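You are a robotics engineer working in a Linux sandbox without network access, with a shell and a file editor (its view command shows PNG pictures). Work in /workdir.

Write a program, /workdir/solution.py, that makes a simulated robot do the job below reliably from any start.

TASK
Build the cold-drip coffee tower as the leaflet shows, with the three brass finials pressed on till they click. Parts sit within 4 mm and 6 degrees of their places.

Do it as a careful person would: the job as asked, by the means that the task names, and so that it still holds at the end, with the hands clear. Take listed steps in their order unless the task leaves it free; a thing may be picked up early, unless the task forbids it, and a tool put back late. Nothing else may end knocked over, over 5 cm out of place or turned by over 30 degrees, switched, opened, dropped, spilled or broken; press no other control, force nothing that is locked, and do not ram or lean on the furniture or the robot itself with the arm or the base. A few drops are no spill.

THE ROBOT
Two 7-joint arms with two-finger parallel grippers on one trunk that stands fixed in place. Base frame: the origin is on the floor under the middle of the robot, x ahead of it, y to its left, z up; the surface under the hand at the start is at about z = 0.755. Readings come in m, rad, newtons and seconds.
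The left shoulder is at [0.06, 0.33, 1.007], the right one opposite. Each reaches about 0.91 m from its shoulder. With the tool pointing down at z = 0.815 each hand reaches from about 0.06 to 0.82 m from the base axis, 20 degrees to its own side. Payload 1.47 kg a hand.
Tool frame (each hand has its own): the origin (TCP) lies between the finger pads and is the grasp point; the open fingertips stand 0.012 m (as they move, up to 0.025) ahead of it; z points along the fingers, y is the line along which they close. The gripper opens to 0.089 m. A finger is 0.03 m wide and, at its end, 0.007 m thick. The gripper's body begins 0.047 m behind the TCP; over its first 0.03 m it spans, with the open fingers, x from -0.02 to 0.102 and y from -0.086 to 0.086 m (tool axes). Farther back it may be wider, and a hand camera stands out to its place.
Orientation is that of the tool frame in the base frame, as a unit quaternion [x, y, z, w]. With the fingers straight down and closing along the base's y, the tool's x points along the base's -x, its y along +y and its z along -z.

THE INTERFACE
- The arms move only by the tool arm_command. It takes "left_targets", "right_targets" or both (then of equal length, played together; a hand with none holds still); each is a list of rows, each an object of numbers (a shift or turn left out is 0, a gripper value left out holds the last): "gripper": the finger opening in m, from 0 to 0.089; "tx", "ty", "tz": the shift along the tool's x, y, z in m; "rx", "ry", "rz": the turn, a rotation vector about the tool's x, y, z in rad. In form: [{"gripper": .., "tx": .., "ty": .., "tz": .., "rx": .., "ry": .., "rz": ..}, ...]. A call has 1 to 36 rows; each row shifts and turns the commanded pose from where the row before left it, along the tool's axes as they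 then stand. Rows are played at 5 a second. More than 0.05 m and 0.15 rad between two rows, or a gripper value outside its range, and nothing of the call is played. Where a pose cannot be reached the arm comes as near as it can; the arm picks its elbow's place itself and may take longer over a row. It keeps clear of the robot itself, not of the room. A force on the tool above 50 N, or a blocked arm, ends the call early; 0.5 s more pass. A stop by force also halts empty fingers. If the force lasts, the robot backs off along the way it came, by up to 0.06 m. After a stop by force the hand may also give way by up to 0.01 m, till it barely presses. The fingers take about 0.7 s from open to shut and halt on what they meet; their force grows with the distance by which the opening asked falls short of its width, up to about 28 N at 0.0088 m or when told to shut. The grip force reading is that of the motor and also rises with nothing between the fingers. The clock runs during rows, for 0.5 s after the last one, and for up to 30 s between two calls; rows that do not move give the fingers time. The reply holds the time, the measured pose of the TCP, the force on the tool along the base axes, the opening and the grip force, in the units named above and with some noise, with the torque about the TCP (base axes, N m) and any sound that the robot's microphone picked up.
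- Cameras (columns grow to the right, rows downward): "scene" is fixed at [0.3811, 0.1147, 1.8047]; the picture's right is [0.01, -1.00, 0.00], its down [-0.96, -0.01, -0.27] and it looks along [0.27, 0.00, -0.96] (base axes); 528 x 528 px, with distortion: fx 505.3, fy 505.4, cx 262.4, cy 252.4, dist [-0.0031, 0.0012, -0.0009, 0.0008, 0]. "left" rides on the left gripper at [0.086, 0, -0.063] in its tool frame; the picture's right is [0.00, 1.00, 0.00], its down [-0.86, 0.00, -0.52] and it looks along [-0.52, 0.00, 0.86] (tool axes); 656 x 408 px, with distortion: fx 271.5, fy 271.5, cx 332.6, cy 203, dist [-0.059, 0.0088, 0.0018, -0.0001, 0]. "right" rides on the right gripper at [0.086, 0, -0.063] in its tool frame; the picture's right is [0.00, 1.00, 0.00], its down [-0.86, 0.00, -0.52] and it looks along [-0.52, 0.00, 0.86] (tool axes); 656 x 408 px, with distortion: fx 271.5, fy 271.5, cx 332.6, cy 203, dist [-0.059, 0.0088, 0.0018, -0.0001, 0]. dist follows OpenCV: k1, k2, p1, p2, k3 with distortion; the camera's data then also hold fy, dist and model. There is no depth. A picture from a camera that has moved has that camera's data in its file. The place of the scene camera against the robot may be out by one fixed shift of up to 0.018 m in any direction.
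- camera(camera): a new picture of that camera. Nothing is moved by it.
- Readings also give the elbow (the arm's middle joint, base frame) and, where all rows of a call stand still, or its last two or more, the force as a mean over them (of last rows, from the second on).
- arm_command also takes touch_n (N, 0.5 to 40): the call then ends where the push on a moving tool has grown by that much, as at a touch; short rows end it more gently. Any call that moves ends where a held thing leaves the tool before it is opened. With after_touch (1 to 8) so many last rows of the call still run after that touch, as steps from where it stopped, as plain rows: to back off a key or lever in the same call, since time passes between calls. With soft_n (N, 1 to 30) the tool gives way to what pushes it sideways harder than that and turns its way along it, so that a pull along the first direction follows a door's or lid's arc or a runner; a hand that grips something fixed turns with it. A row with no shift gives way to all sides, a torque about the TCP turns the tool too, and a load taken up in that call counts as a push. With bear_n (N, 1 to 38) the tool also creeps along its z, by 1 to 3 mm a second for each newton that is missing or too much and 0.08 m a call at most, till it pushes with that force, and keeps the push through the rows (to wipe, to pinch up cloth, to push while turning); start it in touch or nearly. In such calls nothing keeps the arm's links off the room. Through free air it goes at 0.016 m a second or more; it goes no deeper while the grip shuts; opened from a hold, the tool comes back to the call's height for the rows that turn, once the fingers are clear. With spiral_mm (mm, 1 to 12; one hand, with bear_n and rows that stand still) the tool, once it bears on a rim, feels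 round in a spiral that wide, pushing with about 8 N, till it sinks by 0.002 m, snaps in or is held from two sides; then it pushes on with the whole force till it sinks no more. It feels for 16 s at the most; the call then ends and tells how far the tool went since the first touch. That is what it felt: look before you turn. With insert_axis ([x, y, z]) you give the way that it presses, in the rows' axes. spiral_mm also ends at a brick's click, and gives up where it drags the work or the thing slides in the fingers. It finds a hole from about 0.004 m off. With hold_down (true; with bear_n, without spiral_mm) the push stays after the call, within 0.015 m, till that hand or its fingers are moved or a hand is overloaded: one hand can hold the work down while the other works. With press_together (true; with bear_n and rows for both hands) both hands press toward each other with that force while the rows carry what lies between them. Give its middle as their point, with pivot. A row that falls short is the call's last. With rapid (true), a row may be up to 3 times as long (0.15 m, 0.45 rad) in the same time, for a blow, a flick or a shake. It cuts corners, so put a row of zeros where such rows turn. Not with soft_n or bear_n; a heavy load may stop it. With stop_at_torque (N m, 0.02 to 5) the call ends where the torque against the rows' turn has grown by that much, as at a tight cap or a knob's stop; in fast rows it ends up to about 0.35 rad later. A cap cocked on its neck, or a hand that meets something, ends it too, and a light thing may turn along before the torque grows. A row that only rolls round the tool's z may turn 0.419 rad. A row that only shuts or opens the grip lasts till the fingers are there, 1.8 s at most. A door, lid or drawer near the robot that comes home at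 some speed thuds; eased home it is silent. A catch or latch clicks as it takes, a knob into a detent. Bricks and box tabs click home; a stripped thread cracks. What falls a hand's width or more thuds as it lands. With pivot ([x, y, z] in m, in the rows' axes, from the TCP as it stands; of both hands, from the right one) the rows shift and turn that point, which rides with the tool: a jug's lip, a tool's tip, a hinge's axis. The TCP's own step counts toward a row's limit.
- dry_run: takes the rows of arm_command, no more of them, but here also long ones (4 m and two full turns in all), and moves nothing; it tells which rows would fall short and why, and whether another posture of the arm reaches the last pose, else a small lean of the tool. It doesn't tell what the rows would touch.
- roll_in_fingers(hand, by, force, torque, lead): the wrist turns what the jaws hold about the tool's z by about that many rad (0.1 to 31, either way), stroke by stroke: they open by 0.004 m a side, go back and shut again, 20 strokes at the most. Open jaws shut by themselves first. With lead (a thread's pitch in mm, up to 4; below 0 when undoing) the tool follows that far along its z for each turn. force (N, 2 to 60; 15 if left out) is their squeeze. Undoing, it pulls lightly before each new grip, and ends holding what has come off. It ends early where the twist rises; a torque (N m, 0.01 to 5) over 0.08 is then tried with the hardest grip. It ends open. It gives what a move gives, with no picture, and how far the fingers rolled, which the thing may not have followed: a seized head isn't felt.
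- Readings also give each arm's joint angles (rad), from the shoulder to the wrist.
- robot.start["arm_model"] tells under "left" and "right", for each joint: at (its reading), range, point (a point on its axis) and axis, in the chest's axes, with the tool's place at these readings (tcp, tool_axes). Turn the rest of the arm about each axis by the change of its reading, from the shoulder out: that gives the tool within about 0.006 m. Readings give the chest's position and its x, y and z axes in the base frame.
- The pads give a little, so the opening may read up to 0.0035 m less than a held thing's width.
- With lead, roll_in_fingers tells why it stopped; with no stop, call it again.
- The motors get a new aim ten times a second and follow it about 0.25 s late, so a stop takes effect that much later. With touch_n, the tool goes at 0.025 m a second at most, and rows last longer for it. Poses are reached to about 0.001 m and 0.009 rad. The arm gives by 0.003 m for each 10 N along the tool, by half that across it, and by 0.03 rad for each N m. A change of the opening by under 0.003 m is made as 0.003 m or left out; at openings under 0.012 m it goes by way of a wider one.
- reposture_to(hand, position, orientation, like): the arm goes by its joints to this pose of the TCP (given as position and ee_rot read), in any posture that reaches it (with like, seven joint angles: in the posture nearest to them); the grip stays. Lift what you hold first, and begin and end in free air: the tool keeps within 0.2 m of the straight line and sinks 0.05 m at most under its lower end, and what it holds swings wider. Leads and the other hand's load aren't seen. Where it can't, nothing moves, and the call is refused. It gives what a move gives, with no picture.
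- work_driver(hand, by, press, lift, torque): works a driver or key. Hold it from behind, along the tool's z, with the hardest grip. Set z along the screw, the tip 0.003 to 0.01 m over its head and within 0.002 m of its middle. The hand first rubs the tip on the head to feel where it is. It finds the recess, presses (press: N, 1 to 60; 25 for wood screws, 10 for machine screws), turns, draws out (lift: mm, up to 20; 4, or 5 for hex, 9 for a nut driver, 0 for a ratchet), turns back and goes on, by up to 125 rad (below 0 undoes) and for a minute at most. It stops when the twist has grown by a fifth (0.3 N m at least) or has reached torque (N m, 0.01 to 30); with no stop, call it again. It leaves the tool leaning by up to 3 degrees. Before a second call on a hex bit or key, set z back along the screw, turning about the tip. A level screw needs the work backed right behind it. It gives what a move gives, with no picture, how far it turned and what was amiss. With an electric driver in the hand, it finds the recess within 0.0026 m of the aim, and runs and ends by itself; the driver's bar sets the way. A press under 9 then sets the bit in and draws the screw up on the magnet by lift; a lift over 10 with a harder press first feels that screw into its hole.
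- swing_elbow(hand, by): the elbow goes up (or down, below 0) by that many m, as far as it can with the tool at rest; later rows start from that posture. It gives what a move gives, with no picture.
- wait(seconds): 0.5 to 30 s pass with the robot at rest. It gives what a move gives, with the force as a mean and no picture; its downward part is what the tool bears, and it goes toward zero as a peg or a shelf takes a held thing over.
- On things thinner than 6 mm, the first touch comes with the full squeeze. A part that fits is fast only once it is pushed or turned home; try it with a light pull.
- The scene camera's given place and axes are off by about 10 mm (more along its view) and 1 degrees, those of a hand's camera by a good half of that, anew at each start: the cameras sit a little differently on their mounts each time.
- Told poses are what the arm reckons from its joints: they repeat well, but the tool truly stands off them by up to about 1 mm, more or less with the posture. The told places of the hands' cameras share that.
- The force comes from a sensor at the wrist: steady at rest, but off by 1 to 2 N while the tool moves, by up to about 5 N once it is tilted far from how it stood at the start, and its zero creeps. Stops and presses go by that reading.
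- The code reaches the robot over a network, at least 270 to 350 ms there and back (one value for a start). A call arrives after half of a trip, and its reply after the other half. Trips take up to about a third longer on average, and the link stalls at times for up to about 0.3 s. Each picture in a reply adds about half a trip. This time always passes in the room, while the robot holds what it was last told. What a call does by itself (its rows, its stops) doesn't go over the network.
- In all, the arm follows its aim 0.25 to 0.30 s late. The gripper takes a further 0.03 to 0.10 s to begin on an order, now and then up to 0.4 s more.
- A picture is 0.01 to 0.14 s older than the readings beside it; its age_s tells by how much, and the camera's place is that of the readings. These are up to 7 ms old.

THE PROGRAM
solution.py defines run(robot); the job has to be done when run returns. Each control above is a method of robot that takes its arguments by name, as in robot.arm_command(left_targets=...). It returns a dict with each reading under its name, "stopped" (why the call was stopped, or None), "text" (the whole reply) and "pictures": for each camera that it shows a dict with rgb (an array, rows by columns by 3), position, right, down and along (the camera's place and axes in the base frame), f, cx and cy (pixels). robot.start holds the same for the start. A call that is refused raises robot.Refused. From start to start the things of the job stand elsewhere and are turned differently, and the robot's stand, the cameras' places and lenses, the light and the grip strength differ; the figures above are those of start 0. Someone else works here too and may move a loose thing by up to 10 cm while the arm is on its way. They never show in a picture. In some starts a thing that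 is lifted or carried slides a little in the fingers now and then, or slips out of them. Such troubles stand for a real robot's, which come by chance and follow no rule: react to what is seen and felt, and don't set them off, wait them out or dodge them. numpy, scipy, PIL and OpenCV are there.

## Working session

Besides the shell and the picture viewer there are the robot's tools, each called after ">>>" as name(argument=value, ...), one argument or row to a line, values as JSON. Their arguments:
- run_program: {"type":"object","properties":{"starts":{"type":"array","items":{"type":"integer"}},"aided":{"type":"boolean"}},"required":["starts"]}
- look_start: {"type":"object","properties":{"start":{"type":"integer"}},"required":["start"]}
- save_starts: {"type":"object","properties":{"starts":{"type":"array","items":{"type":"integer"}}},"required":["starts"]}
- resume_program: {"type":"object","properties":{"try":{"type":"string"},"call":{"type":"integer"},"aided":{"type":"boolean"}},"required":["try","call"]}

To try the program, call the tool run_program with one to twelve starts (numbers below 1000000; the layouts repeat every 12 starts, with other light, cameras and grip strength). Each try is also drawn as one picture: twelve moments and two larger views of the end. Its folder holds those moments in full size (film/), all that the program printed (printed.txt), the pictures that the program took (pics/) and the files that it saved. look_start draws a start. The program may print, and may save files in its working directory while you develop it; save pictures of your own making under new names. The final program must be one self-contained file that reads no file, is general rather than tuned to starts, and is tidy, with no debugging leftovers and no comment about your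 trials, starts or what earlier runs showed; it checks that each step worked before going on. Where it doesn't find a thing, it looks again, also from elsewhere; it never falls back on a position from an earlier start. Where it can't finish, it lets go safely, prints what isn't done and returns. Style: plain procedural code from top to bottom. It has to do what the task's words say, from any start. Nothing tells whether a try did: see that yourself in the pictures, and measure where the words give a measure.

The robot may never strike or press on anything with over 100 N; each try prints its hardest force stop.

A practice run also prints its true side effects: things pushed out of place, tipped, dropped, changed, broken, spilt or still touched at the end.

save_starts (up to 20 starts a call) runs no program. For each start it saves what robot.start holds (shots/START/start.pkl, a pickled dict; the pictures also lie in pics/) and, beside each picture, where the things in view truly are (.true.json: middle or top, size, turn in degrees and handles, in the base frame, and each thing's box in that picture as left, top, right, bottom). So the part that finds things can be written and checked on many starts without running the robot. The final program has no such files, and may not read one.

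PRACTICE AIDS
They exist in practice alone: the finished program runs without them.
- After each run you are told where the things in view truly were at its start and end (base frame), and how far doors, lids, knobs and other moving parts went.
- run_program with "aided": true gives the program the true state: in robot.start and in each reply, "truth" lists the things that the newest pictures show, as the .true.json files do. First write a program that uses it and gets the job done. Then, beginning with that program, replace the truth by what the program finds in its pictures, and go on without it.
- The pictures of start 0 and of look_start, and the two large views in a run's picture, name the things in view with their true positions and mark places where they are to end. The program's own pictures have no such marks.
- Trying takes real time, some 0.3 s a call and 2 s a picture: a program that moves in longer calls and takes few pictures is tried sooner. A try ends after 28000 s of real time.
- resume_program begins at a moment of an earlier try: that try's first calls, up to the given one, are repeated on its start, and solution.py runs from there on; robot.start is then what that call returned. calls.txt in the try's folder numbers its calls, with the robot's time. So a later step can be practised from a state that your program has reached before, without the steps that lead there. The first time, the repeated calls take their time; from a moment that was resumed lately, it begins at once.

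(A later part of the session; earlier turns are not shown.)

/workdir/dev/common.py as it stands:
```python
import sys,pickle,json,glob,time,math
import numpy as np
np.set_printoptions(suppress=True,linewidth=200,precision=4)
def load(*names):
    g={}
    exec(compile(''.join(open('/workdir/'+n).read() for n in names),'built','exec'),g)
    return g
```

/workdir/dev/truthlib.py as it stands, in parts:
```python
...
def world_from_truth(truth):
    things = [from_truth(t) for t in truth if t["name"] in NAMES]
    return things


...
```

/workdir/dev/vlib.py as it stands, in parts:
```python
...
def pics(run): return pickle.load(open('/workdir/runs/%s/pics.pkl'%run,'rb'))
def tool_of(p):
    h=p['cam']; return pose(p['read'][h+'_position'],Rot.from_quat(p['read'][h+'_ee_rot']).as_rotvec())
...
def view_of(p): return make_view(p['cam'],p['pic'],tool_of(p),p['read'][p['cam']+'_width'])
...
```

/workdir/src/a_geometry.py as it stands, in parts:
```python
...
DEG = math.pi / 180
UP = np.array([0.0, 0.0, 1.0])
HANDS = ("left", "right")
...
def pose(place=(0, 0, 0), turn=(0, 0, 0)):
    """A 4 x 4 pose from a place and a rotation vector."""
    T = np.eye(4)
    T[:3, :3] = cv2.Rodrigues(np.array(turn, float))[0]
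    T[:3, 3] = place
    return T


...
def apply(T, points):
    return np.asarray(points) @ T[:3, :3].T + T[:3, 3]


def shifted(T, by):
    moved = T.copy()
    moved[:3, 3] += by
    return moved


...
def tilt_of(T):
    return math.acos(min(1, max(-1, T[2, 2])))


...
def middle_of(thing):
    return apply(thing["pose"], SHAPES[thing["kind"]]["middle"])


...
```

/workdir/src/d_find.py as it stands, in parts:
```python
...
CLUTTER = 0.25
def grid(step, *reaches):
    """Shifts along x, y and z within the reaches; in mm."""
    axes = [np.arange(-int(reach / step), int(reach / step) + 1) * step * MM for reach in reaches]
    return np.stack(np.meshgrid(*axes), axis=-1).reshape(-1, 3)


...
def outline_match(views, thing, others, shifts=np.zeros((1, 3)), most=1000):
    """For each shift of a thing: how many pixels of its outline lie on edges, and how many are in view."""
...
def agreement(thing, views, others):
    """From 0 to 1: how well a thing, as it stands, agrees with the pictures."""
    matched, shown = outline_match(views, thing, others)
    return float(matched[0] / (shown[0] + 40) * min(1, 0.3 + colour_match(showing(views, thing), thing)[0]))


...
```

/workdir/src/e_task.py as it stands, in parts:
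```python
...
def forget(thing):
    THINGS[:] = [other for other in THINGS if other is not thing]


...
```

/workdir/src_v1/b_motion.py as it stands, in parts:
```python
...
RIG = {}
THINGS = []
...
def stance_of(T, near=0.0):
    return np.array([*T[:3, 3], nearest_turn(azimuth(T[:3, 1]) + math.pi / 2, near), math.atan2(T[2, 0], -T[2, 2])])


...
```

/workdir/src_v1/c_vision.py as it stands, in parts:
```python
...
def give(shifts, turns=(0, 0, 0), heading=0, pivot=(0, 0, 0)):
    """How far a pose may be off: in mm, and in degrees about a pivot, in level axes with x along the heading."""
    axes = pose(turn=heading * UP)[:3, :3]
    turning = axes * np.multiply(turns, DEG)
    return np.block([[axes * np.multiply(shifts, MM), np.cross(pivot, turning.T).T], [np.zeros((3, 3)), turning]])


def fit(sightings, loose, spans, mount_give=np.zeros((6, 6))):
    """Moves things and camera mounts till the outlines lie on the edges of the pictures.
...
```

View /workdir/v/ev.png

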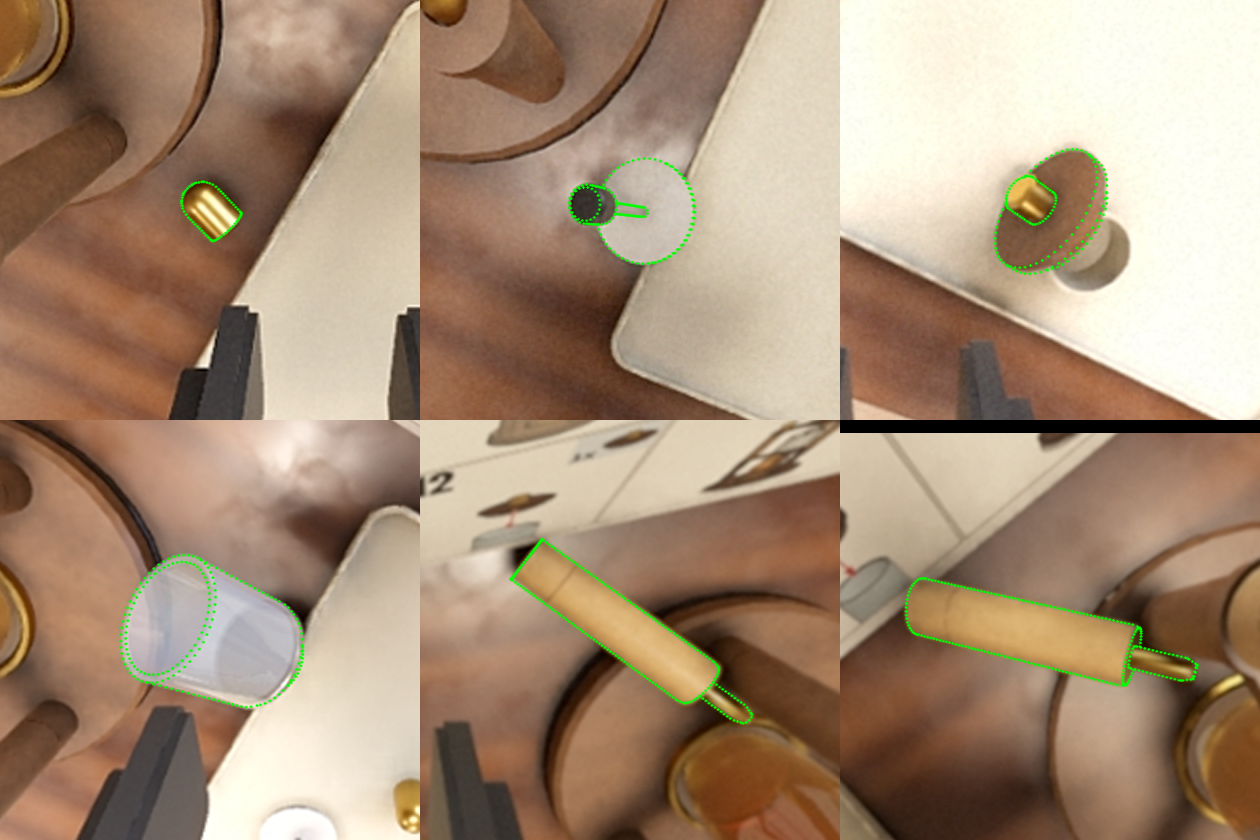

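```bash
cd /workdir; python - <<'EOF'
import re,glob,numpy as np
for f in sorted(glob.glob('runs/00[789]*/log.txt')):
    Q=np.array([[float(x) for x in m.group(1).split()] for l in open(f) for m in [re.search(r' q \[([^\]]*)\]',l)] if m])
    print(f[5:-8], 'q1',Q[:,0].min(),Q[:,0].max(),'q2',Q[:,1].min(),Q[:,1].max(),'q3',Q[:,2].min(),Q[:,2].max(),'q5',Q[:,4].min(),Q[:,4].max(),'q7',Q[:,6].min(),Q[:,6].max())
EOF
awk '$1>451 && $1<530' runs/009_start105/log.txt | cut -c1-210
```

```text
008_start0 q1 -0.8 0.4 q2 -0.7 1.0 q3 -0.2 0.8 q5 -1.1 1.0 q7 -2.3 1.4
008_start10 q1 -2.9 0.9 q2 -0.9 1.1 q3 -0.8 2.9 q5 -1.2 1.0 q7 -2.0 2.3
008_start25 q1 -0.7 0.3 q2 -0.6 1.0 q3 0.0 1.1 q5 -1.2 1.0 q7 -2.0 1.7
008_start3 q1 -3.0 0.6 q2 -1.1 1.1 q3 -0.6 2.7 q5 -1.0 1.3 q7 -2.3 2.3
009_start100 q1 -2.9 1.7 q2 -1.2 1.0 q3 -1.1 2.6 q5 -1.0 1.1 q7 -2.4 2.2
009_start101 q1 -1.1 0.9 q2 -0.7 0.9 q3 -0.9 1.2 q5 -1.3 1.2 q7 -2.7 3.1
009_start102 q1 -1.9 3.1 q2 -1.5 1.4 q3 -2.6 2.6 q5 -2.0 1.2 q7 -2.3 2.4
009_start103 q1 -1.8 0.6 q2 -0.6 0.8 q3 -0.3 2.0 q5 -1.0 1.0 q7 -2.0 2.0
009_start104 q1 -2.9 0.4 q2 -0.8 1.2 q3 -0.8 2.6 q5 -0.9 1.2 q7 -1.7 2.7
009_start105 q1 -2.9 1.6 q2 -1.4 1.3 q3 -0.9 2.7 q5 -1.2 1.3 q7 -2.5 2.2
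 451.8     arm_com r 12 [ 449.4 -450.  1049.7] [ 0.1 25.3] F [0.5 0.1 0.4] w 64.4 0.1 q [-0.5 -0.6  0.1  2.5  0.3  0.8 -0.5] sag [ -8. -17.   0.]   
 451.8 recognise 1 11 s [('pale post', [681.0, 471.0, 818.0], 0, 0.65)]
 451.8 == dark post#4 left open 42.0 pick [666. 195. 785.] [-66. -18.] place [574. 162. 871.] [-90.  72.] seat 1.2 s
 466.4     arm_com l 15 [665.8 195.8 853.1] [-66.1 -18.1] F [-0.6 -0.7 -0.6] w 41.6 0.0 q [ 0.2  0.8  0.2  1.2 -0.4  1.4 -0.7] sag [ -6. -18.   2.]   
 466.4   pic 56
 466.4   relocate True a 0.55 moved [ 0.9 -1.2 -0. ] err [ 0.3 -0.6 -5.6] tilt 90.2/99
 471.4     arm_com l 18 [667.3 194.2 784.8] [-66.1 -18.1] F [-0.3 -0.4 -0.2] w 41.6 0.1 q [ 0.2  0.9  0.2  1.2 -0.4  1.3 -0.7] sag [ -6. -20.   2.]   
 471.4   pic 57
 471.4   relocate True a 0.43 moved [ 0.7 -0.1  0. ] err [ 0.6 -0.9 -5.5] tilt 90.2/99
 473.6     arm_com l 2 [667.3 194.1 784.8] [-66.1 -17.9] F [-0.3 -0.6 -0.5] w 22.0 24.9 q [ 0.2  0.9  0.2  1.2 -0.4  1.3 -0.7] sag [ -6. -19.   2.]   
 475.4     arm_com l 5 [667.7 194.  810.1] [-66.1 -17.9] F [-0.2 -0.7 -0.9] w 22.0 25.0 q [ 0.2  0.9  0.2  1.2 -0.4  1.3 -0.7] sag [ -6. -18.   2.]   
 480.8     arm_com l 20 [573.8 162.1 914.8] [-90.   72.1] F [-0.7 -0.2 -0.8] w 22.0 25.1 q [-0.8  0.6  0.9  2.   0.9  1.1 -2.3] sag [  12. -105.   25.]   
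 480.8   pic 58
 480.8   grip dark post#4 a 0.56 slid [-0.1  3.9 -3. ] err [-1.1 -4.5 -1.7] tilt 3.0/9
 480.8   tower True a 0.61 seat moved [ 0.3 -1.  -0. ] err [-1.2 -0.1  0.1] tilt 0.0/0 yaw 0.9
 484.6     arm_com l 18 [574.3 160.6 888.2] [-90.1  74.9] F [-0.2 -0.2  0.4] w 22.0 25.2 q [-0.8  0.7  0.8  2.   0.9  1.1 -2.3] sag [  15. -115.   30.]  stopped in row 12 (left hand): the force on the tool chan
 486.2     arm_com l 4 [574.3 161.1 900.4] [-90.   74.9] F [-0.5 -0.5 -1.1] w 22.0 25.1 q [-0.8  0.7  0.9  2.   0.9  1.1 -2.3] sag [  14. -112.   29.]   
 487.9     arm_com l 4 [574.6 161.9 916.6] [-90.1  74.9] F [-0.6 -0.3 -0.8] w 22.0 25.6 q [-0.9  0.7  0.9  2.   0.9  1.1 -2.3] sag [  14. -109.   27.]   
 487.9   pic 59
 487.9   grip dark post#4 a 0.60 slid [-0.  4.  1.] err [-0.3 -2.4  1. ] tilt 2.1/7
 487.9   tower True a 0.61 seat moved [-0.2 -0.2 -0. ] err [-1.4 -0.3  0.1] tilt 0.0/0 yaw 0.9
 491.9     arm_com l 19 [575.  160.5 887.4] [-90.2  77. ] F [-0.5 -0.4  0. ] w 22.0 25.1 q [-0.8  0.8  0.8  2.   0.9  1.1 -2.3] sag [  17. -117.   31.]  stopped in row 12 (left hand): the force on the tool chan
 493.5     arm_com l 4 [574.7 160.8 898.8] [-90.1  76.9] F [-0.4 -0.1 -1.4] w 22.0 25.1 q [-0.8  0.7  0.9  2.   0.9  1.1 -2.3] sag [  16. -115.   31.]   
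 495.2     arm_com l 4 [574.7 160.7 914.8] [-90.1  76.9] F [-0.4 -0.3 -0.9] w 22.0 25.1 q [-0.9  0.7  0.9  2.   1.   1.1 -2.3] sag [  15. -113.   30.]   
 495.2   pic 60
 495.2   grip dark post#4 a 0.60 slid [-0.1  0.7  0. ] err [-0.3 -2.5  0.8] tilt 0.6/5
 495.2   tower True a 0.62 seat moved [-0.1 -0.1 -0. ] err [-1.3 -0.4  0.1] tilt 0.0/0 yaw 1.0
 499.1     arm_com l 19 [575.6 161.2 887. ] [-89.6  77.6] F [-0.7 -0.6 -0.5] w 22.0 25.0 q [-0.8  0.8  0.8  2.   0.9  1.1 -2.3] sag [  17. -118.   33.]  stopped in row 12 (left hand): the force on the tool chan
 500.8     arm_com l 4 [575.1 160.7 898.8] [-89.7  77.6] F [-0.3  0.1 -0.6] w 22.0 25.4 q [-0.8  0.7  0.9  2.   1.   1.1 -2.3] sag [  17. -116.   31.]   
 502.5     arm_com l 4 [574.7 160.4 915.2] [-90.1  77.5] F [-0.4  0.1 -1. ] w 22.0 24.8 q [-0.9  0.7  0.9  2.   1.   1.1 -2.3] sag [  16. -113.   30.]   
 502.5   pic 61
 502.5   grip dark post#4 a 0.60 slid [-0.   1.4 -0.5] err [-0.3 -1.8 -0.1] tilt 1.1/4
 502.5   tower True a 0.62 seat moved [-0.  -0.1 -0. ] err [-1.2 -0.4  0.1] tilt 0.0/0 yaw 1.2
 506.6     arm_com l 19 [572.9 160.9 886.5] [-89.9  78.7] F [-0.2 -0.2  0.3] w 22.0 24.8 q [-0.8  0.8  0.8  2.   0.9  1.1 -2.3] sag [  19. -120.   33.]  stopped in row 13 (left hand): the force on the tool chan
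 508.2     arm_com l 4 [572.2 160.7 899.1] [-90.1  78.7] F [-0.5 -0.3 -0.8] w 22.0 25.5 q [-0.8  0.8  0.9  2.   1.   1.1 -2.3] sag [  18. -117.   32.]   
 509.9     arm_com l 4 [574.7 160.9 915. ] [-90.1  78.7] F [-0.4 -0.2 -1. ] w 22.0 25.0 q [-0.9  0.7  0.9  2.   1.   1.1 -2.3] sag [  16. -115.   30.]   
 511.4     swing_e l 0.03 [574.3 160.5 915.3] [-90.1  78.6] F [-0.3 -0.6 -0.6] w 22.0 25.3 q [-0.5  0.6  0.4  1.9  1.2  1.3 -2.4] sag [  7. -49.   5.]   
 512.6     arm_com l 2 [574.2 160.7 914.9] [-90.1  78.5] F [-0.5 -0.1 -0.8] w 22.0 25.1 q [-0.5  0.6  0.4  1.9  1.2  1.3 -2.4] sag [  7. -50.   6.]   
 512.6   pic 62
 512.6   grip dark post#4 a 0.62 slid [ 0.1  1.8 -0.4] err [-0.8 -1.6 -0.6] tilt 1.2/3
 512.6   tower True a 0.64 seat moved [-0.4  0.4 -0. ] err [-1.6 -0.   0.1] tilt 0.0/0 yaw 1.2
 516.8     arm_com l 19 [573.9 163.1 886. ] [-90.1  79.8] F [-0.7 -0.3  0. ] w 22.0 24.7 q [-0.5  0.6  0.4  1.9  1.2  1.3 -2.5] sag [  8. -54.   6.]  stopped in row 13 (left hand): the force on the tool changed
 518.4     arm_com l 4 [573.7 163.2 898.9] [-90.1  79.8] F [-0.3 -0.2 -1.1] w 22.0 25.0 q [-0.5  0.6  0.4  1.9  1.2  1.3 -2.4] sag [  8. -52.   6.]   
 520.1     arm_com l 4 [573.6 161.1 915. ] [-90.1  79.8] F [-0.5 -0.3 -1.2] w 22.0 24.9 q [-0.5  0.6  0.4  1.9  1.2  1.3 -2.4] sag [  8. -51.   5.]   
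 520.1   pic 63
 520.1   grip dark post#4 a 0.64 slid [ 0.1  2.8 -0.4] err [-0.3 -1.  -1.5] tilt 1.7/2
 520.1   tower True a 0.64 seat moved [ 0.3 -0.3 -0. ] err [-1.3 -0.3  0.1] tilt 0.0/0 yaw 1.2
 525.2     arm_com l 19 [575.1 160.1 869.5] [-89.5  81.4] F [0.9 0.1 0.3] w 22.0 24.9 q [-0.5  0.7  0.4  1.9  1.2  1.3 -2.5] sag [  9. -57.   8.]  stopped in row 18 (left hand): the force on the tool changed by
 525.2   lower dark post#4 True tries 6 foot-seat [ 1.2 -0.8 -1.6]
 526.7     arm_com l 2 [574.5 159.7 869.3] [-89.5  81.4] F [-0.3 -0.4 -0.3] w 30.4 0.1 q [-0.5  0.7  0.4  1.9  1.2  1.3 -2.5] sag [ 10. -57.   7.]   
 529.3     arm_com l 9 [574.5 159.9 945.2] [-89.5  81.4] F [-0.7 -0.2 -0.6] w 30.4 0.0 q [-0.5  0.5  0.5  1.9  1.2  1.4 -2.4] sag [  7. -48.   5.]   
 529.3   pic 64
 529.3   sits dark post#4 True ['a 0.65 off [ 1.6 -0.6 -0.4] tilt 0.5'] err [-1.9  0.1  0.1] tilt 0.0/0
 529.3 == bracket#5 left open 40.0 pick [574. 369. 790.] [-120.   24.] place [584. 126. 909.] [-57.  24.] seat 1.3 s
```

```bash
cd /workdir; awk '$1>800 && $1<893' runs/009_start102/log.txt | grep -v "pic\|text" | cut -c1-190; python - <<'EOF'
import pickle
s=pickle.load(open('/workdir/shots/0/start.pkl','rb'))
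print([j['range'] for j in s['arm_model']['right']['joints']] if 'joints' in s['arm_model']['right'] else s['arm_model']['right'])
EOF
```

```text
 800.9     arm_com r 12 [ 451.4 -360.5  930.4] [-4.5  9.8] F [ 0.8 -0.1  0.4] w 35.6 0.1 q [ 0.9 -0.5 -0.9  2.5 -0.6  0.9  0.4] sag [  1. 120.  24.]   
 804.0     arm_com r 7 [ 565.7 -440.   930. ] [-4.5 10. ] F [ 0.8 -0.4  0.5] w 35.6 0.0 q [ 1.7 -0.3 -1.9  2.1 -0.3  0.8  0.1] sag [13. 65.  8.]   
 806.9     arm_com r 7 [ 576.3 -301.3  929.8] [-4.5 10. ] F [ 0.9 -0.1  0.5] w 35.6 0.0 q [ 2.  -0.2 -1.9  2.1 -0.4  0.8  0.4] sag [-7. 63.  8.]   
 806.9 recognise 1 2 s [('nozzle', [496.0, -390.0, 775.0], 114, 0.54)]
 820.3     arm_com r 24 [ 470.5 -401.7  853.5] [-155.4  -12.3] F [0.8 0.2 0.5] w 46.4 0.1 q [ 2.   0.1 -2.2  2.5  0.5  0.6  2.1] sag [ -8. -34.   2.]   
 820.3   relocate True a 0.50 moved [ 1.   1.8 -0. ] err [ 1.1 -0.3 -0.6] tilt 113.8/114
 825.6     arm_com r 19 [ 473.3 -403.3  783. ] [-150.6  -12.1] F [ 1.1 -0.1  0.4] w 46.4 0.1 q [ 2.  -0.2 -2.3  2.6 -0.   0.3  2.4] sag [12. 49.  4.]   
 825.6   relocate True a 0.61 moved [0.3 0.6 0. ] err [ 1.4  0.4 -0.6] tilt 113.8/114
 827.8     arm_com r 3 [ 473.6 -402.2  783. ] [-150.6  -12.1] F [0.9 0.2 0.2] w 46.4 0.1 q [ 2.  -0.2 -2.3  2.6 -0.   0.3  2.4] sag [12. 49.  4.]   
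 829.5     arm_com r 2 [ 473.6 -402.2  783. ] [-150.6  -12.1] F [0.7 0.3 0.5] w 26.4 25.1 q [ 2.  -0.2 -2.3  2.6 -0.   0.3  2.4] sag [12. 49.  4.]   
 831.4     arm_com r 5 [ 473.8 -402.6  808.1] [-150.6  -12.1] F [ 1.1  0.  -0.6] w 26.4 25.7 q [ 1.9 -0.1 -2.1  2.6  0.2  0.4  2.2] sag [ 6. 25.  1.]   
 838.2     arm_com r 24 [ 708.4 -189.2  845.4] [-35.7  35.8] F [ 1.  -0.9  0.4] w 26.4 25.3 q [ 2.8 -0.8 -2.3  1.7 -1.4  1.   1.8] sag [-35.  95.  30.]   
 839.6     swing_e r 0.03 [ 708.4 -189.2  845.6] [-35.7  35.9] F [ 1.3 -0.8  0.4] w 26.4 24.9 q [ 3.  -0.7 -2.5  1.7 -1.3  0.9  1.8] sag [-26.  70.  17.]   
 840.9     arm_com r 2 [ 708.4 -189.3  845.4] [-35.7  35.8] F [ 1.2 -0.7  0.4] w 26.4 25.5 q [ 3.  -0.7 -2.5  1.7 -1.3  0.9  1.8] sag [-26.  70.  16.]   
 840.9   grip nozzle#15 a 0.58 slid [ 0.1  0.  -4.7] err [-0.5  0.7 -4.8] tilt 64.5/66
 846.0     arm_com r 17 [ 710.6 -190.   803.2] [-35.6  34.4] F [ 1.7 -1.   1.2] w 26.4 25.2 q [ 2.8 -0.9 -2.3  1.6 -1.5  1.   1.8] sag [-35. 106.  37.]  stopped in row 17 (right hand): the f
 846.0   lower nozzle#15 True tries 1 foot-seat [ 0.5 -0.4 -5.4]
 847.5     arm_com r 2 [ 710.6 -190.   803.2] [-35.5  34.4] F [ 1.2 -0.8  1.2] w 35.6 0.0 q [ 2.8 -0.9 -2.3  1.6 -1.5  1.   1.8] sag [-35. 106.  37.]   
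 849.6     arm_com r 6 [ 710.5 -189.5  837.1] [-35.5  34.4] F [ 1.4 -0.8  0.8] w 35.6 0.1 q [ 2.8 -0.8 -2.3  1.6 -1.4  1.1  1.8] sag [-38. 105.  38.]   
 851.5     arm_com r 5 [ 710.7 -189.7  920. ] [-35.5  34.4] F [ 1.3 -1.   0.8] w 35.6 0.1 q [ 2.8 -0.7 -2.2  1.6 -1.3  1.1  1.7] sag [-42.  98.  33.]   
 854.7     arm_com r 11 [ 602.9 -191.3  930.1] [14.3 10.3] F [1.4 0.  0.4] w 35.6 0.0 q [ 2.2 -0.8 -1.7  1.9 -0.9  1.1  0.6] sag [-60. 161.  71.]   
 856.6     swing_e r 0.071 [ 603.2 -191.   930.2] [14.3  9.8] F [1.2 0.2 0.2] w 35.6 0.1 q [ 2.8 -0.3 -2.5  1.9 -0.2  0.8  0.1] sag [-10.  37.   3.]   
 858.0     arm_com r 2 [ 603.1 -191.5  930. ] [14.3  9.8] F [1.1 0.1 0. ] w 35.6 0.1 q [ 2.8 -0.3 -2.5  1.9 -0.2  0.8  0.1] sag [-10.  37.   3.]   
 860.9     arm_com r 7 [ 698.1 -256.6  930. ] [34.1 25.1] F [1.3 0.4 0.7] w 35.6 0.0 q [ 2.5 -0.5 -2.3  1.8 -0.2  0.6 -0.4] sag [-6. 86. 16.]   
 864.3     arm_com r 9 [655.9 -88.9 930.1] [-5.7 25.1] F [ 1.4 -0.6  0.7] w 35.6 0.0 q [ 2.9 -0.5 -2.3  1.8 -0.9  0.8  1.1] sag [-38.  71.  16.]   
 864.3 recognise 1 2 s [('nozzle', [696.0, -163.0, 777.0], 41, 0.62)]
 871.8     arm_com r 7 [ 712.9 -157.5  870.9] [18.9 18.1] F [1.4 0.1 0.4] w 46.8 0.1 q [ 2.7 -0.8 -2.2  1.6 -0.9  0.8  0.4] sag [-34. 118.  43.]   
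 873.3     swing_e r 0.043 [ 712.7 -156.5  871.3] [18.9 18.1] F [1.3 0.2 0.7] w 46.8 0.0 q [ 3.  -0.7 -2.6  1.6 -0.4  0.7  0.2] sag [-17.  64.  11.]   
 874.6     arm_com r 2 [ 712.8 -157.5  871.2] [18.9 18.1] F [ 1.1 -0.1  0.6] w 46.8 0.0 q [ 3.  -0.7 -2.6  1.6 -0.4  0.7  0.2] sag [-17.  63.  11.]   
 874.6   relocate True a 0.72 moved [-0.2 -0.7  0. ] err [0.5 0.3 0.6] tilt 41.1/43
 879.8     arm_com r 18 [ 713.7 -157.4  801.7] [19.5 18. ] F [ 1.  -0.1  0.4] w 46.8 0.0 q [ 2.8 -0.9 -2.4  1.6 -0.8  0.7  0.4] sag [-25. 106.  32.]   
 879.8   relocate True a 0.70 moved [ 0.1  0.4 -0. ] err [0.7 0.6 0.6] tilt 41.1/43
 882.0     arm_com r 2 [ 713.7 -157.5  801.7] [19.5 18. ] F [1.1 0.  0.4] w 26.4 24.8 q [ 2.8 -0.9 -2.4  1.6 -0.8  0.7  0.4] sag [-25. 106.  32.]   
 883.9     arm_com r 5 [ 713.3 -157.5  826.5] [19.4 18. ] F [ 1.5  0.3 -0.2] w 26.4 25.1 q [ 2.8 -0.8 -2.4  1.6 -0.8  0.7  0.4] sag [-27. 106.  32.]   
 890.4     arm_com r 19 [ 657.    65.8 1068.7] [-8.9 53.3] F [ 2.1 -1.1  0.2] w 26.4 24.2 q [ 3.1 -1.1 -1.6  1.4 -2.   1.6  1.5] sag [-132.   86.   98.]   
 891.6     swing_e r 0.098 [ 656.5   65.9 1068.4] [-9.  53.4] F [ 1.9 -0.9  0.5] w 26.4 24.4 q [ 3.1 -1.  -1.6  1.5 -2.   1.6  1.5] sag [-129.   86.   93.]   
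 892.9     arm_com r 2 [ 656.5   65.9 1068.1] [-9.  53.3] F [ 1.9 -0.9  0.4] w 26.4 24.7 q [ 3.1 -1.  -1.6  1.5 -2.   1.6  1.5] sag [-129.   86.   94.]   
{'at': [0.5606, -0.10175, -0.04485, 2.01498, -0.00454, 1.23028, -2.62428], 'range': [[-3.05433, 3.05433], [-2.02458, 2.05949], [-3.05433, 3.05433], [-0.05236, 3.15905], [-3.05433, 3.05433], [-1.65806, 3.10669], [-3.05433, 3.05433]], 'point': [[0.06, -0.33, 0.0], [0.06, -0.33, 0.0], [0.0348, -0.3458, 0.2915], [0.0802, -0.3201, 0.2968], [0.3834, -0.1479, 0.2548], [0.3834, -0.1479, 0.2548], [0.4493, -0.1104, 0.1576]], 'axis': [[0.0, 0.0, 1.0], [-0.5316, 0.847, 0.0], [-0.086, -0.054, 0.9948], [-0.4933, 0.8698, 0.0046], [0.8186, 0.466, -0.3358], [-0.4946, 0.8691, 0.0004], [-0.0019, -0.0007, -1.0]], 'slides': [False, False, False, False, False, False, False], 'tcp': [0.449, -0.1105, 0.0078], 'tool_axes': [[-1.0, -0.0002, 0.0019], [-0.0002, 1.0, -0.0007], [-0.0019, -0.0007, -1.0]]}
```

```bash
cd /workdir; for r in 008_start3 008_start10 009_start100 009_start104 009_start105; do echo $r; python - <<EOF
import re
last='';n=0
for l in open('runs/$r/log.txt'):
    if '==' in l: last=l.strip()
    m=re.search(r' q \[([^\]]*)\]',l)
    if m:
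        q=[float(x) for x in m.group(1).split()]
        if abs(q[0])>2.0:
            if last: print(last[:120]); last=''; n=0
            n+=1
            if n<7: print('    ',l[:7],l[11:65],q)
EOF
done 2>&1 | head -90
```

```text
008_start3
704.4 == nozzle#15 right open 46.4 pick [ 483. -316.  802.] [-63.  48.] place [547. 216. 799.] [20. 24.] SPOT 14.9 s
      773.2  arm_com r 26 [ 449.2 -449.8 1049.4] [ 0. 25.] F [-0.9  [-2.2, 1.1, 2.3, 2.4, -0.9, 1.2, 0.4]
      775.0  swing_e r 0.114 [ 449.1 -449.4 1049.3] [ 0. 25.] F [-0 [-3.0, 0.6, 2.7, 2.5, -0.2, 0.8, -0.2]
      776.3  arm_com r 2 [ 449.  -449.5 1049.7] [ 0.2 25. ] F [-1.  [-3.0, 0.6, 2.7, 2.5, -0.2, 0.8, -0.2]
008_start10
231.0 == bracket#5 left open 40.0 pick [627. 343. 790.] [122.  24.] place [643. 172. 909.] [-57.  24.] seat 0.5 s
      238.8  arm_com l 27 [627.4 343.1 860.4] [122.4  24. ] F [ 0.3 [-2.3, -0.9, 2.1, 1.4, 0.4, 1.4, 1.9]
      240.5  swing_e l 0.051 [627.7 343.4 860.9] [122.6  23.9] F [  [-2.8, -0.7, 2.9, 1.5, -0.2, 1.3, 2.3]
      241.8  arm_com l 2 [627.4 343.3 860.2] [122.6  24. ] F [ 0.2  [-2.8, -0.7, 2.9, 1.5, -0.2, 1.3, 2.3]
      247.0  arm_com l 19 [626.3 341.5 790. ] [122.4  24. ] F [ 0.3 [-2.6, -0.8, 2.5, 1.5, 0.1, 1.2, 2.1]
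      249.3  arm_com l 2 [626.3 341.4 790.1] [122.6  24. ] F [ 0.3  [-2.6, -0.8, 2.5, 1.5, 0.1, 1.2, 2.1]
      251.1  arm_com l 5 [625.8 341.8 815.1] [122.6  23.9] F [ 0.2  [-2.5, -0.8, 2.5, 1.5, 0.1, 1.2, 2.1]
269.8 == chamber#6 right open 72.0 pick [ 714. -151.  817.] [-35.  30.] place [664. 130. 934.] [37. 30.] seat 0.5 s
      274.9  arm_com l 15 [ 450.6  450.5 1050.4] [-0.2 25. ] F [ 0. [-2.7, 0.7, 2.5, 2.4, -0.5, 0.9, 0.0]
      276.3  swing_e l 0.032 [ 450.7  450.4 1050.3] [-0.2 25. ] F [ [-2.9, 0.6, 2.6, 2.5, -0.3, 0.8, -0.1]
      277.5  arm_com l 2 [ 450.6  450.5 1050.4] [-0.2 25.1] F [ 0.8 [-2.9, 0.6, 2.6, 2.5, -0.3, 0.8, -0.1]
009_start100
288.8 == pale post#8 left open 42.0 pick [680. 221. 848.] [30. 18.] place [686.  55. 977.] [-24.  18.] seat 0.4 s
      294.4  arm_com r 19 [ 448.8 -450.  1049.7] [-0.3 25.2] F [ 0. [-2.3, 1.0, 2.3, 2.4, -0.8, 1.1, 0.3]
      296.0  swing_e r 0.085 [ 449.1 -449.9 1049.3] [-0.3 25.1] F [ [-2.9, 0.6, 2.6, 2.5, -0.3, 0.8, -0.1]
      297.2  arm_com r 2 [ 449.1 -449.9 1049.3] [-0.3 25.2] F [ 0.1 [-2.9, 0.6, 2.6, 2.5, -0.3, 0.8, -0.1]
009_start104
283.7 == chamber#6 right open 72.0 pick [ 658. -189.  815.] [-37.  18.] place [575.  92. 933.] [39. 18.] seat 0.5 s
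      288.6  arm_com l 15 [ 449.7  450.3 1050.3] [-0.2 25.2] F [ 0. [-2.7, 0.7, 2.5, 2.4, -0.5, 0.9, 0.1]
      290.0  swing_e l 0.034 [ 449.9  450.3 1050.2] [-0.1 25.2] F [ [-2.9, 0.6, 2.6, 2.5, -0.3, 0.8, -0.1]
      291.2  arm_com l 2 [ 449.8  450.4 1050.4] [-0.2 25.2] F [ 0.5 [-2.9, 0.6, 2.6, 2.5, -0.3, 0.8, -0.1]
009_start105
333.6 == dark post#4 left open 31.0 pick [680. 237. 791.] [-65. -18.] place [574. 160. 871.] [-90.  71.] seat 9.0 s
      410.1  arm_com l 16 [ 600.2  199.8 1000.1] [-69.9  15. ] F [- [-2.1, -0.3, 2.1, 1.8, 0.6, 1.2, -1.4]
      418.9  swing_e l 0.069 [ 539.9  179.9 1059.7] [-54.9  49.8] F [-2.5, 0.3, 2.7, 2.3, 0.9, 0.6, -1.4]
      420.1  arm_com l 2 [ 539.9  180.1 1060. ] [-54.9  49.8] F [-0 [-2.5, 0.3, 2.7, 2.3, 0.9, 0.6, -1.4]
      423.9  arm_com l 12 [ 450.4  450.2 1049.8] [ 0.1 25.1] F [-0. [-2.7, 0.7, 2.5, 2.4, -0.5, 0.9, 0.0]
      425.2  swing_e l 0.031 [ 450.5  449.8 1050.1] [-0.  25.1] F [ [-2.9, 0.6, 2.7, 2.5, -0.2, 0.8, -0.1]
      426.5  arm_com l 2 [ 450.5  449.9 1050.2] [-0.  25.1] F [-0.3 [-2.9, 0.6, 2.7, 2.5, -0.2, 0.8, -0.1]
```

```bash
cd /workdir/dev; cat > g1.py <<'EOF'
"measure_grip on parts that were picked lying"
from vlib import *
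def mg(hand,part,view,heading,play,search):
    T=view['tool']; part["pose"] = T @ part["grip"]
    slides = apply(pose(-0.012 * UP, heading * UP), grid(0.5, 4, 0, 15))
    best=(-9e9,)
    for pitch in (np.arange(-12,13,3) if search else (0,)):
        trial={'kind':part['kind'],'pose':T@pose(turn=(0,pitch*DEG,0))@part['grip']}
        matched, shown = outline_match([view], trial, THINGS, slides)
        merit = (matched - CLUTTER * shown) / shown.max() - 2 * np.linalg.norm(slides * (3, 3, 1), axis=1)-0.002*abs(pitch)
        best=max(best,(merit.max(),shifted(trial['pose'], slides[merit.argmax()])),key=lambda p:p[0])
    part["pose"] = best[1]
    fit([(view, part, THINGS)], [([part], give((0.8, 0.3, 3), (0.2, play, 0.2), heading, (T - part["pose"])[:3, 3]))], (5, 4, 3, 3, 2, 2))
for run in sorted(glob.glob('/workdir/runs/00[89]*')):
    run=os.path.basename(run); P=pics(run); log=open('/workdir/runs/%s/log.txt'%run).read().splitlines()
    for i,l in enumerate(log):
        if '  grip ' in l and 'pic' in log[i-1]:
            k=int(log[i-1].split()[-1]); p=P[k]; T=tool_of(p); st=stance_of(T)
            if 0<=st[4]<40*DEG and 'nozzle' not in l: continue
            for h in HANDS: RIG[h]={'mount':[q for q in P if q['cam']==h][-1]['mount']}
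            kind=l.split('grip ')[1].split('#')[0]
            THINGS[:]=p['things']; held=[t for t,f in zip(THINGS,p['tower']) if t['kind']==kind and 'grip' in t and not f][-1]; forget(held); V=view_of(p)
            W=[t for t in world_from_truth(p['truth']) if t['kind']==kind]; out=''
            for play,search in ((1.5,0),(5,0),(5,1)):
                part=dict(held); mg(p['cam'],part,V,st[3],play,search)
                t=min(W,key=lambda t:np.linalg.norm(t['centre']-middle_of(part))) if W else None
                out+=' | a %.2f tilt %4.1f/%s err %s'%(agreement(part,[V],THINGS),tilt_of(part['pose'])/DEG,t and t['tilt'],t and np.round((middle_of(part)-t['centre'])*1000,1))
            print(run[4:],k,kind[:6],'%.0f'%(st[4]/DEG),out,flush=True)
EOF
OMP_NUM_THREADS=1 python g1.py
```

```text
start10 75 nozzle 28  | a 0.60 tilt 65.0/67 err [-0.7 -0.7 -1.5] | a 0.60 tilt 64.7/67 err [-0.7 -0.7 -1.6] | a 0.60 tilt 64.7/67 err [-0.7 -0.7 -1.6]
start10 81 nozzle -12  | a 0.62 tilt 43.2/44 err [ 0.9 -0.6  0.4] | a 0.62 tilt 43.3/44 err [ 0.9 -0.7  0.4] | a 0.62 tilt 43.3/44 err [ 0.9 -0.7  0.4]
start10 87 nozzle 30  | a 0.64 tilt  1.2/1 err [ 0.4 -0.2  0.4] | a 0.64 tilt  1.4/1 err [ 0.4 -0.3  0.3] | a 0.64 tilt  1.4/1 err [ 0.4 -0.3  0.3]
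start10 91 reserv 42  | a 0.63 tilt  0.4/0 err [ 1.  -0.5 -1.3] | a 0.63 tilt  0.4/0 err [ 1.  -0.5 -1.3] | a 0.63 tilt  0.4/0 err [ 1.  -0.5 -1.3]
start10 95 lid 42  | a 0.40 tilt  0.1/0 err [-0.2 -0.2 -2.8] | a 0.42 tilt  1.1/0 err [-0.2 -0.1 -3.3] | a 0.41 tilt  3.5/0 err [ 0.   0.  -3.8]
start3 88 nozzle 25  | a 0.62 tilt 65.1/67 err [-0.7 -0.3 -1.2] | a 0.61 tilt 64.8/67 err [-0.6 -0.3 -1.2] | a 0.61 tilt 64.8/67 err [-0.6 -0.3 -1.2]
start3 94 nozzle 19  | a 0.62 tilt  0.8/1 err [-0.6 -0.5 -0.3] | a 0.62 tilt  1.2/1 err [-0.6 -0.4 -0.3] | a 0.62 tilt  1.2/1 err [-0.6 -0.4 -0.3]
start3 107 lid 42  | a 0.41 tilt  0.2/0 err [-0.7  0.1  0.6] | a 0.42 tilt  1.3/0 err [-0.7  0.1 -0.6] | a 0.44 tilt  3.4/0 err [-0.5  0.1 -0.4]
start101 34 dark p 66  | a 0.67 tilt  0.5/0 err [-0.1 -0.1 -0.9] | a 0.67 tilt  0.6/0 err [-0.1 -0.1 -0.9] | a 0.67 tilt  0.6/0 err [-0.1 -0.1 -0.9]
start102 101 nozzle 36  | a 0.58 tilt 64.5/66 err [-0.5  0.7 -4.8] | a 0.57 tilt 64.2/66 err [-0.5  0.6 -4.8] | a 0.58 tilt 63.8/66 err [-0.2  0.5 -3.8]
start102 107 nozzle 18  | a 0.69 tilt 42.7/43 err [0.7 0.2 0.7] | a 0.70 tilt 43.0/43 err [0.5 0.2 0.6] | a 0.70 tilt 43.1/43 err [0.6 0.2 0.9]
start102 113 nozzle 59  | a 0.70 tilt  0.6/3 err [-0.2  0.8  0.2] | a 0.70 tilt  0.7/3 err [-0.2  0.8  0.1] | a 0.71 tilt  1.1/3 err [-0.3  0.9  0.4]
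start103 66 finial -0  | a 0.49 tilt  0.8/0 err [-87.8 -70.   44.1] | a 0.49 tilt  2.2/0 err [-87.8 -70.   44.1] | a 0.49 tilt  3.2/0 err [-88.  -70.2  43.9]
start103 81 nozzle 18  | a 0.52 tilt  0.2/1 err [ 0.5 -1.6  0.6] | a 0.52 tilt  0.2/1 err [ 0.5 -1.6  0.6] | a 0.52 tilt  0.2/1 err [ 0.5 -1.6  0.6]
start105 58 dark p 72  | a 0.56 tilt  3.0/9 err [-1.1 -4.4 -1.7] | a 0.61 tilt  5.3/9 err [-1. -3. -2.] | a 0.64 tilt  9.4/9 err [-1.  -0.8 -1.8]
start105 59 dark p 75  | a 0.60 tilt  2.1/7 err [-0.3 -2.4 -0. ] | a 0.60 tilt  3.1/7 err [-0.3 -2.  -0.4] | a 0.64 tilt  6.4/7 err [-0.3 -0.3 -0.6]
start105 60 dark p 77  | a 0.60 tilt  0.6/5 err [-0.3 -2.5 -0.2] | a 0.59 tilt  1.3/5 err [-0.3 -2.2 -0.5] | a 0.63 tilt  4.5/5 err [-0.3 -0.8 -1.5]
start105 61 dark p 77  | a 0.60 tilt  1.0/4 err [-0.3 -1.6 -0.8] | a 0.60 tilt  1.3/4 err [-0.3 -1.5 -0.9] | a 0.63 tilt  3.8/4 err [-0.3 -0.2 -1.4]
start105 62 dark p 79  | a 0.62 tilt  1.2/3 err [-0.8 -1.6 -1.5] | a 0.62 tilt  2.0/3 err [-0.8 -1.2 -1.8] | a 0.63 tilt  3.0/3 err [-0.8 -0.7 -2. ]
start105 63 dark p 80  | a 0.62 tilt  1.7/2 err [-0.3 -1.  -1.5] | a 0.64 tilt  1.7/2 err [-0.3 -1.  -1.6] | a 0.64 tilt  1.7/2 err [-0.3 -1.  -1.6]
start105 90 filter 82  | a 0.60 tilt 15.4/16 err [-0.1  0.5 -0.6] | a 0.60 tilt 15.4/16 err [-0.1  0.6 -0.6] | a 0.60 tilt 15.4/16 err [-0.1  0.6 -0.6]
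```

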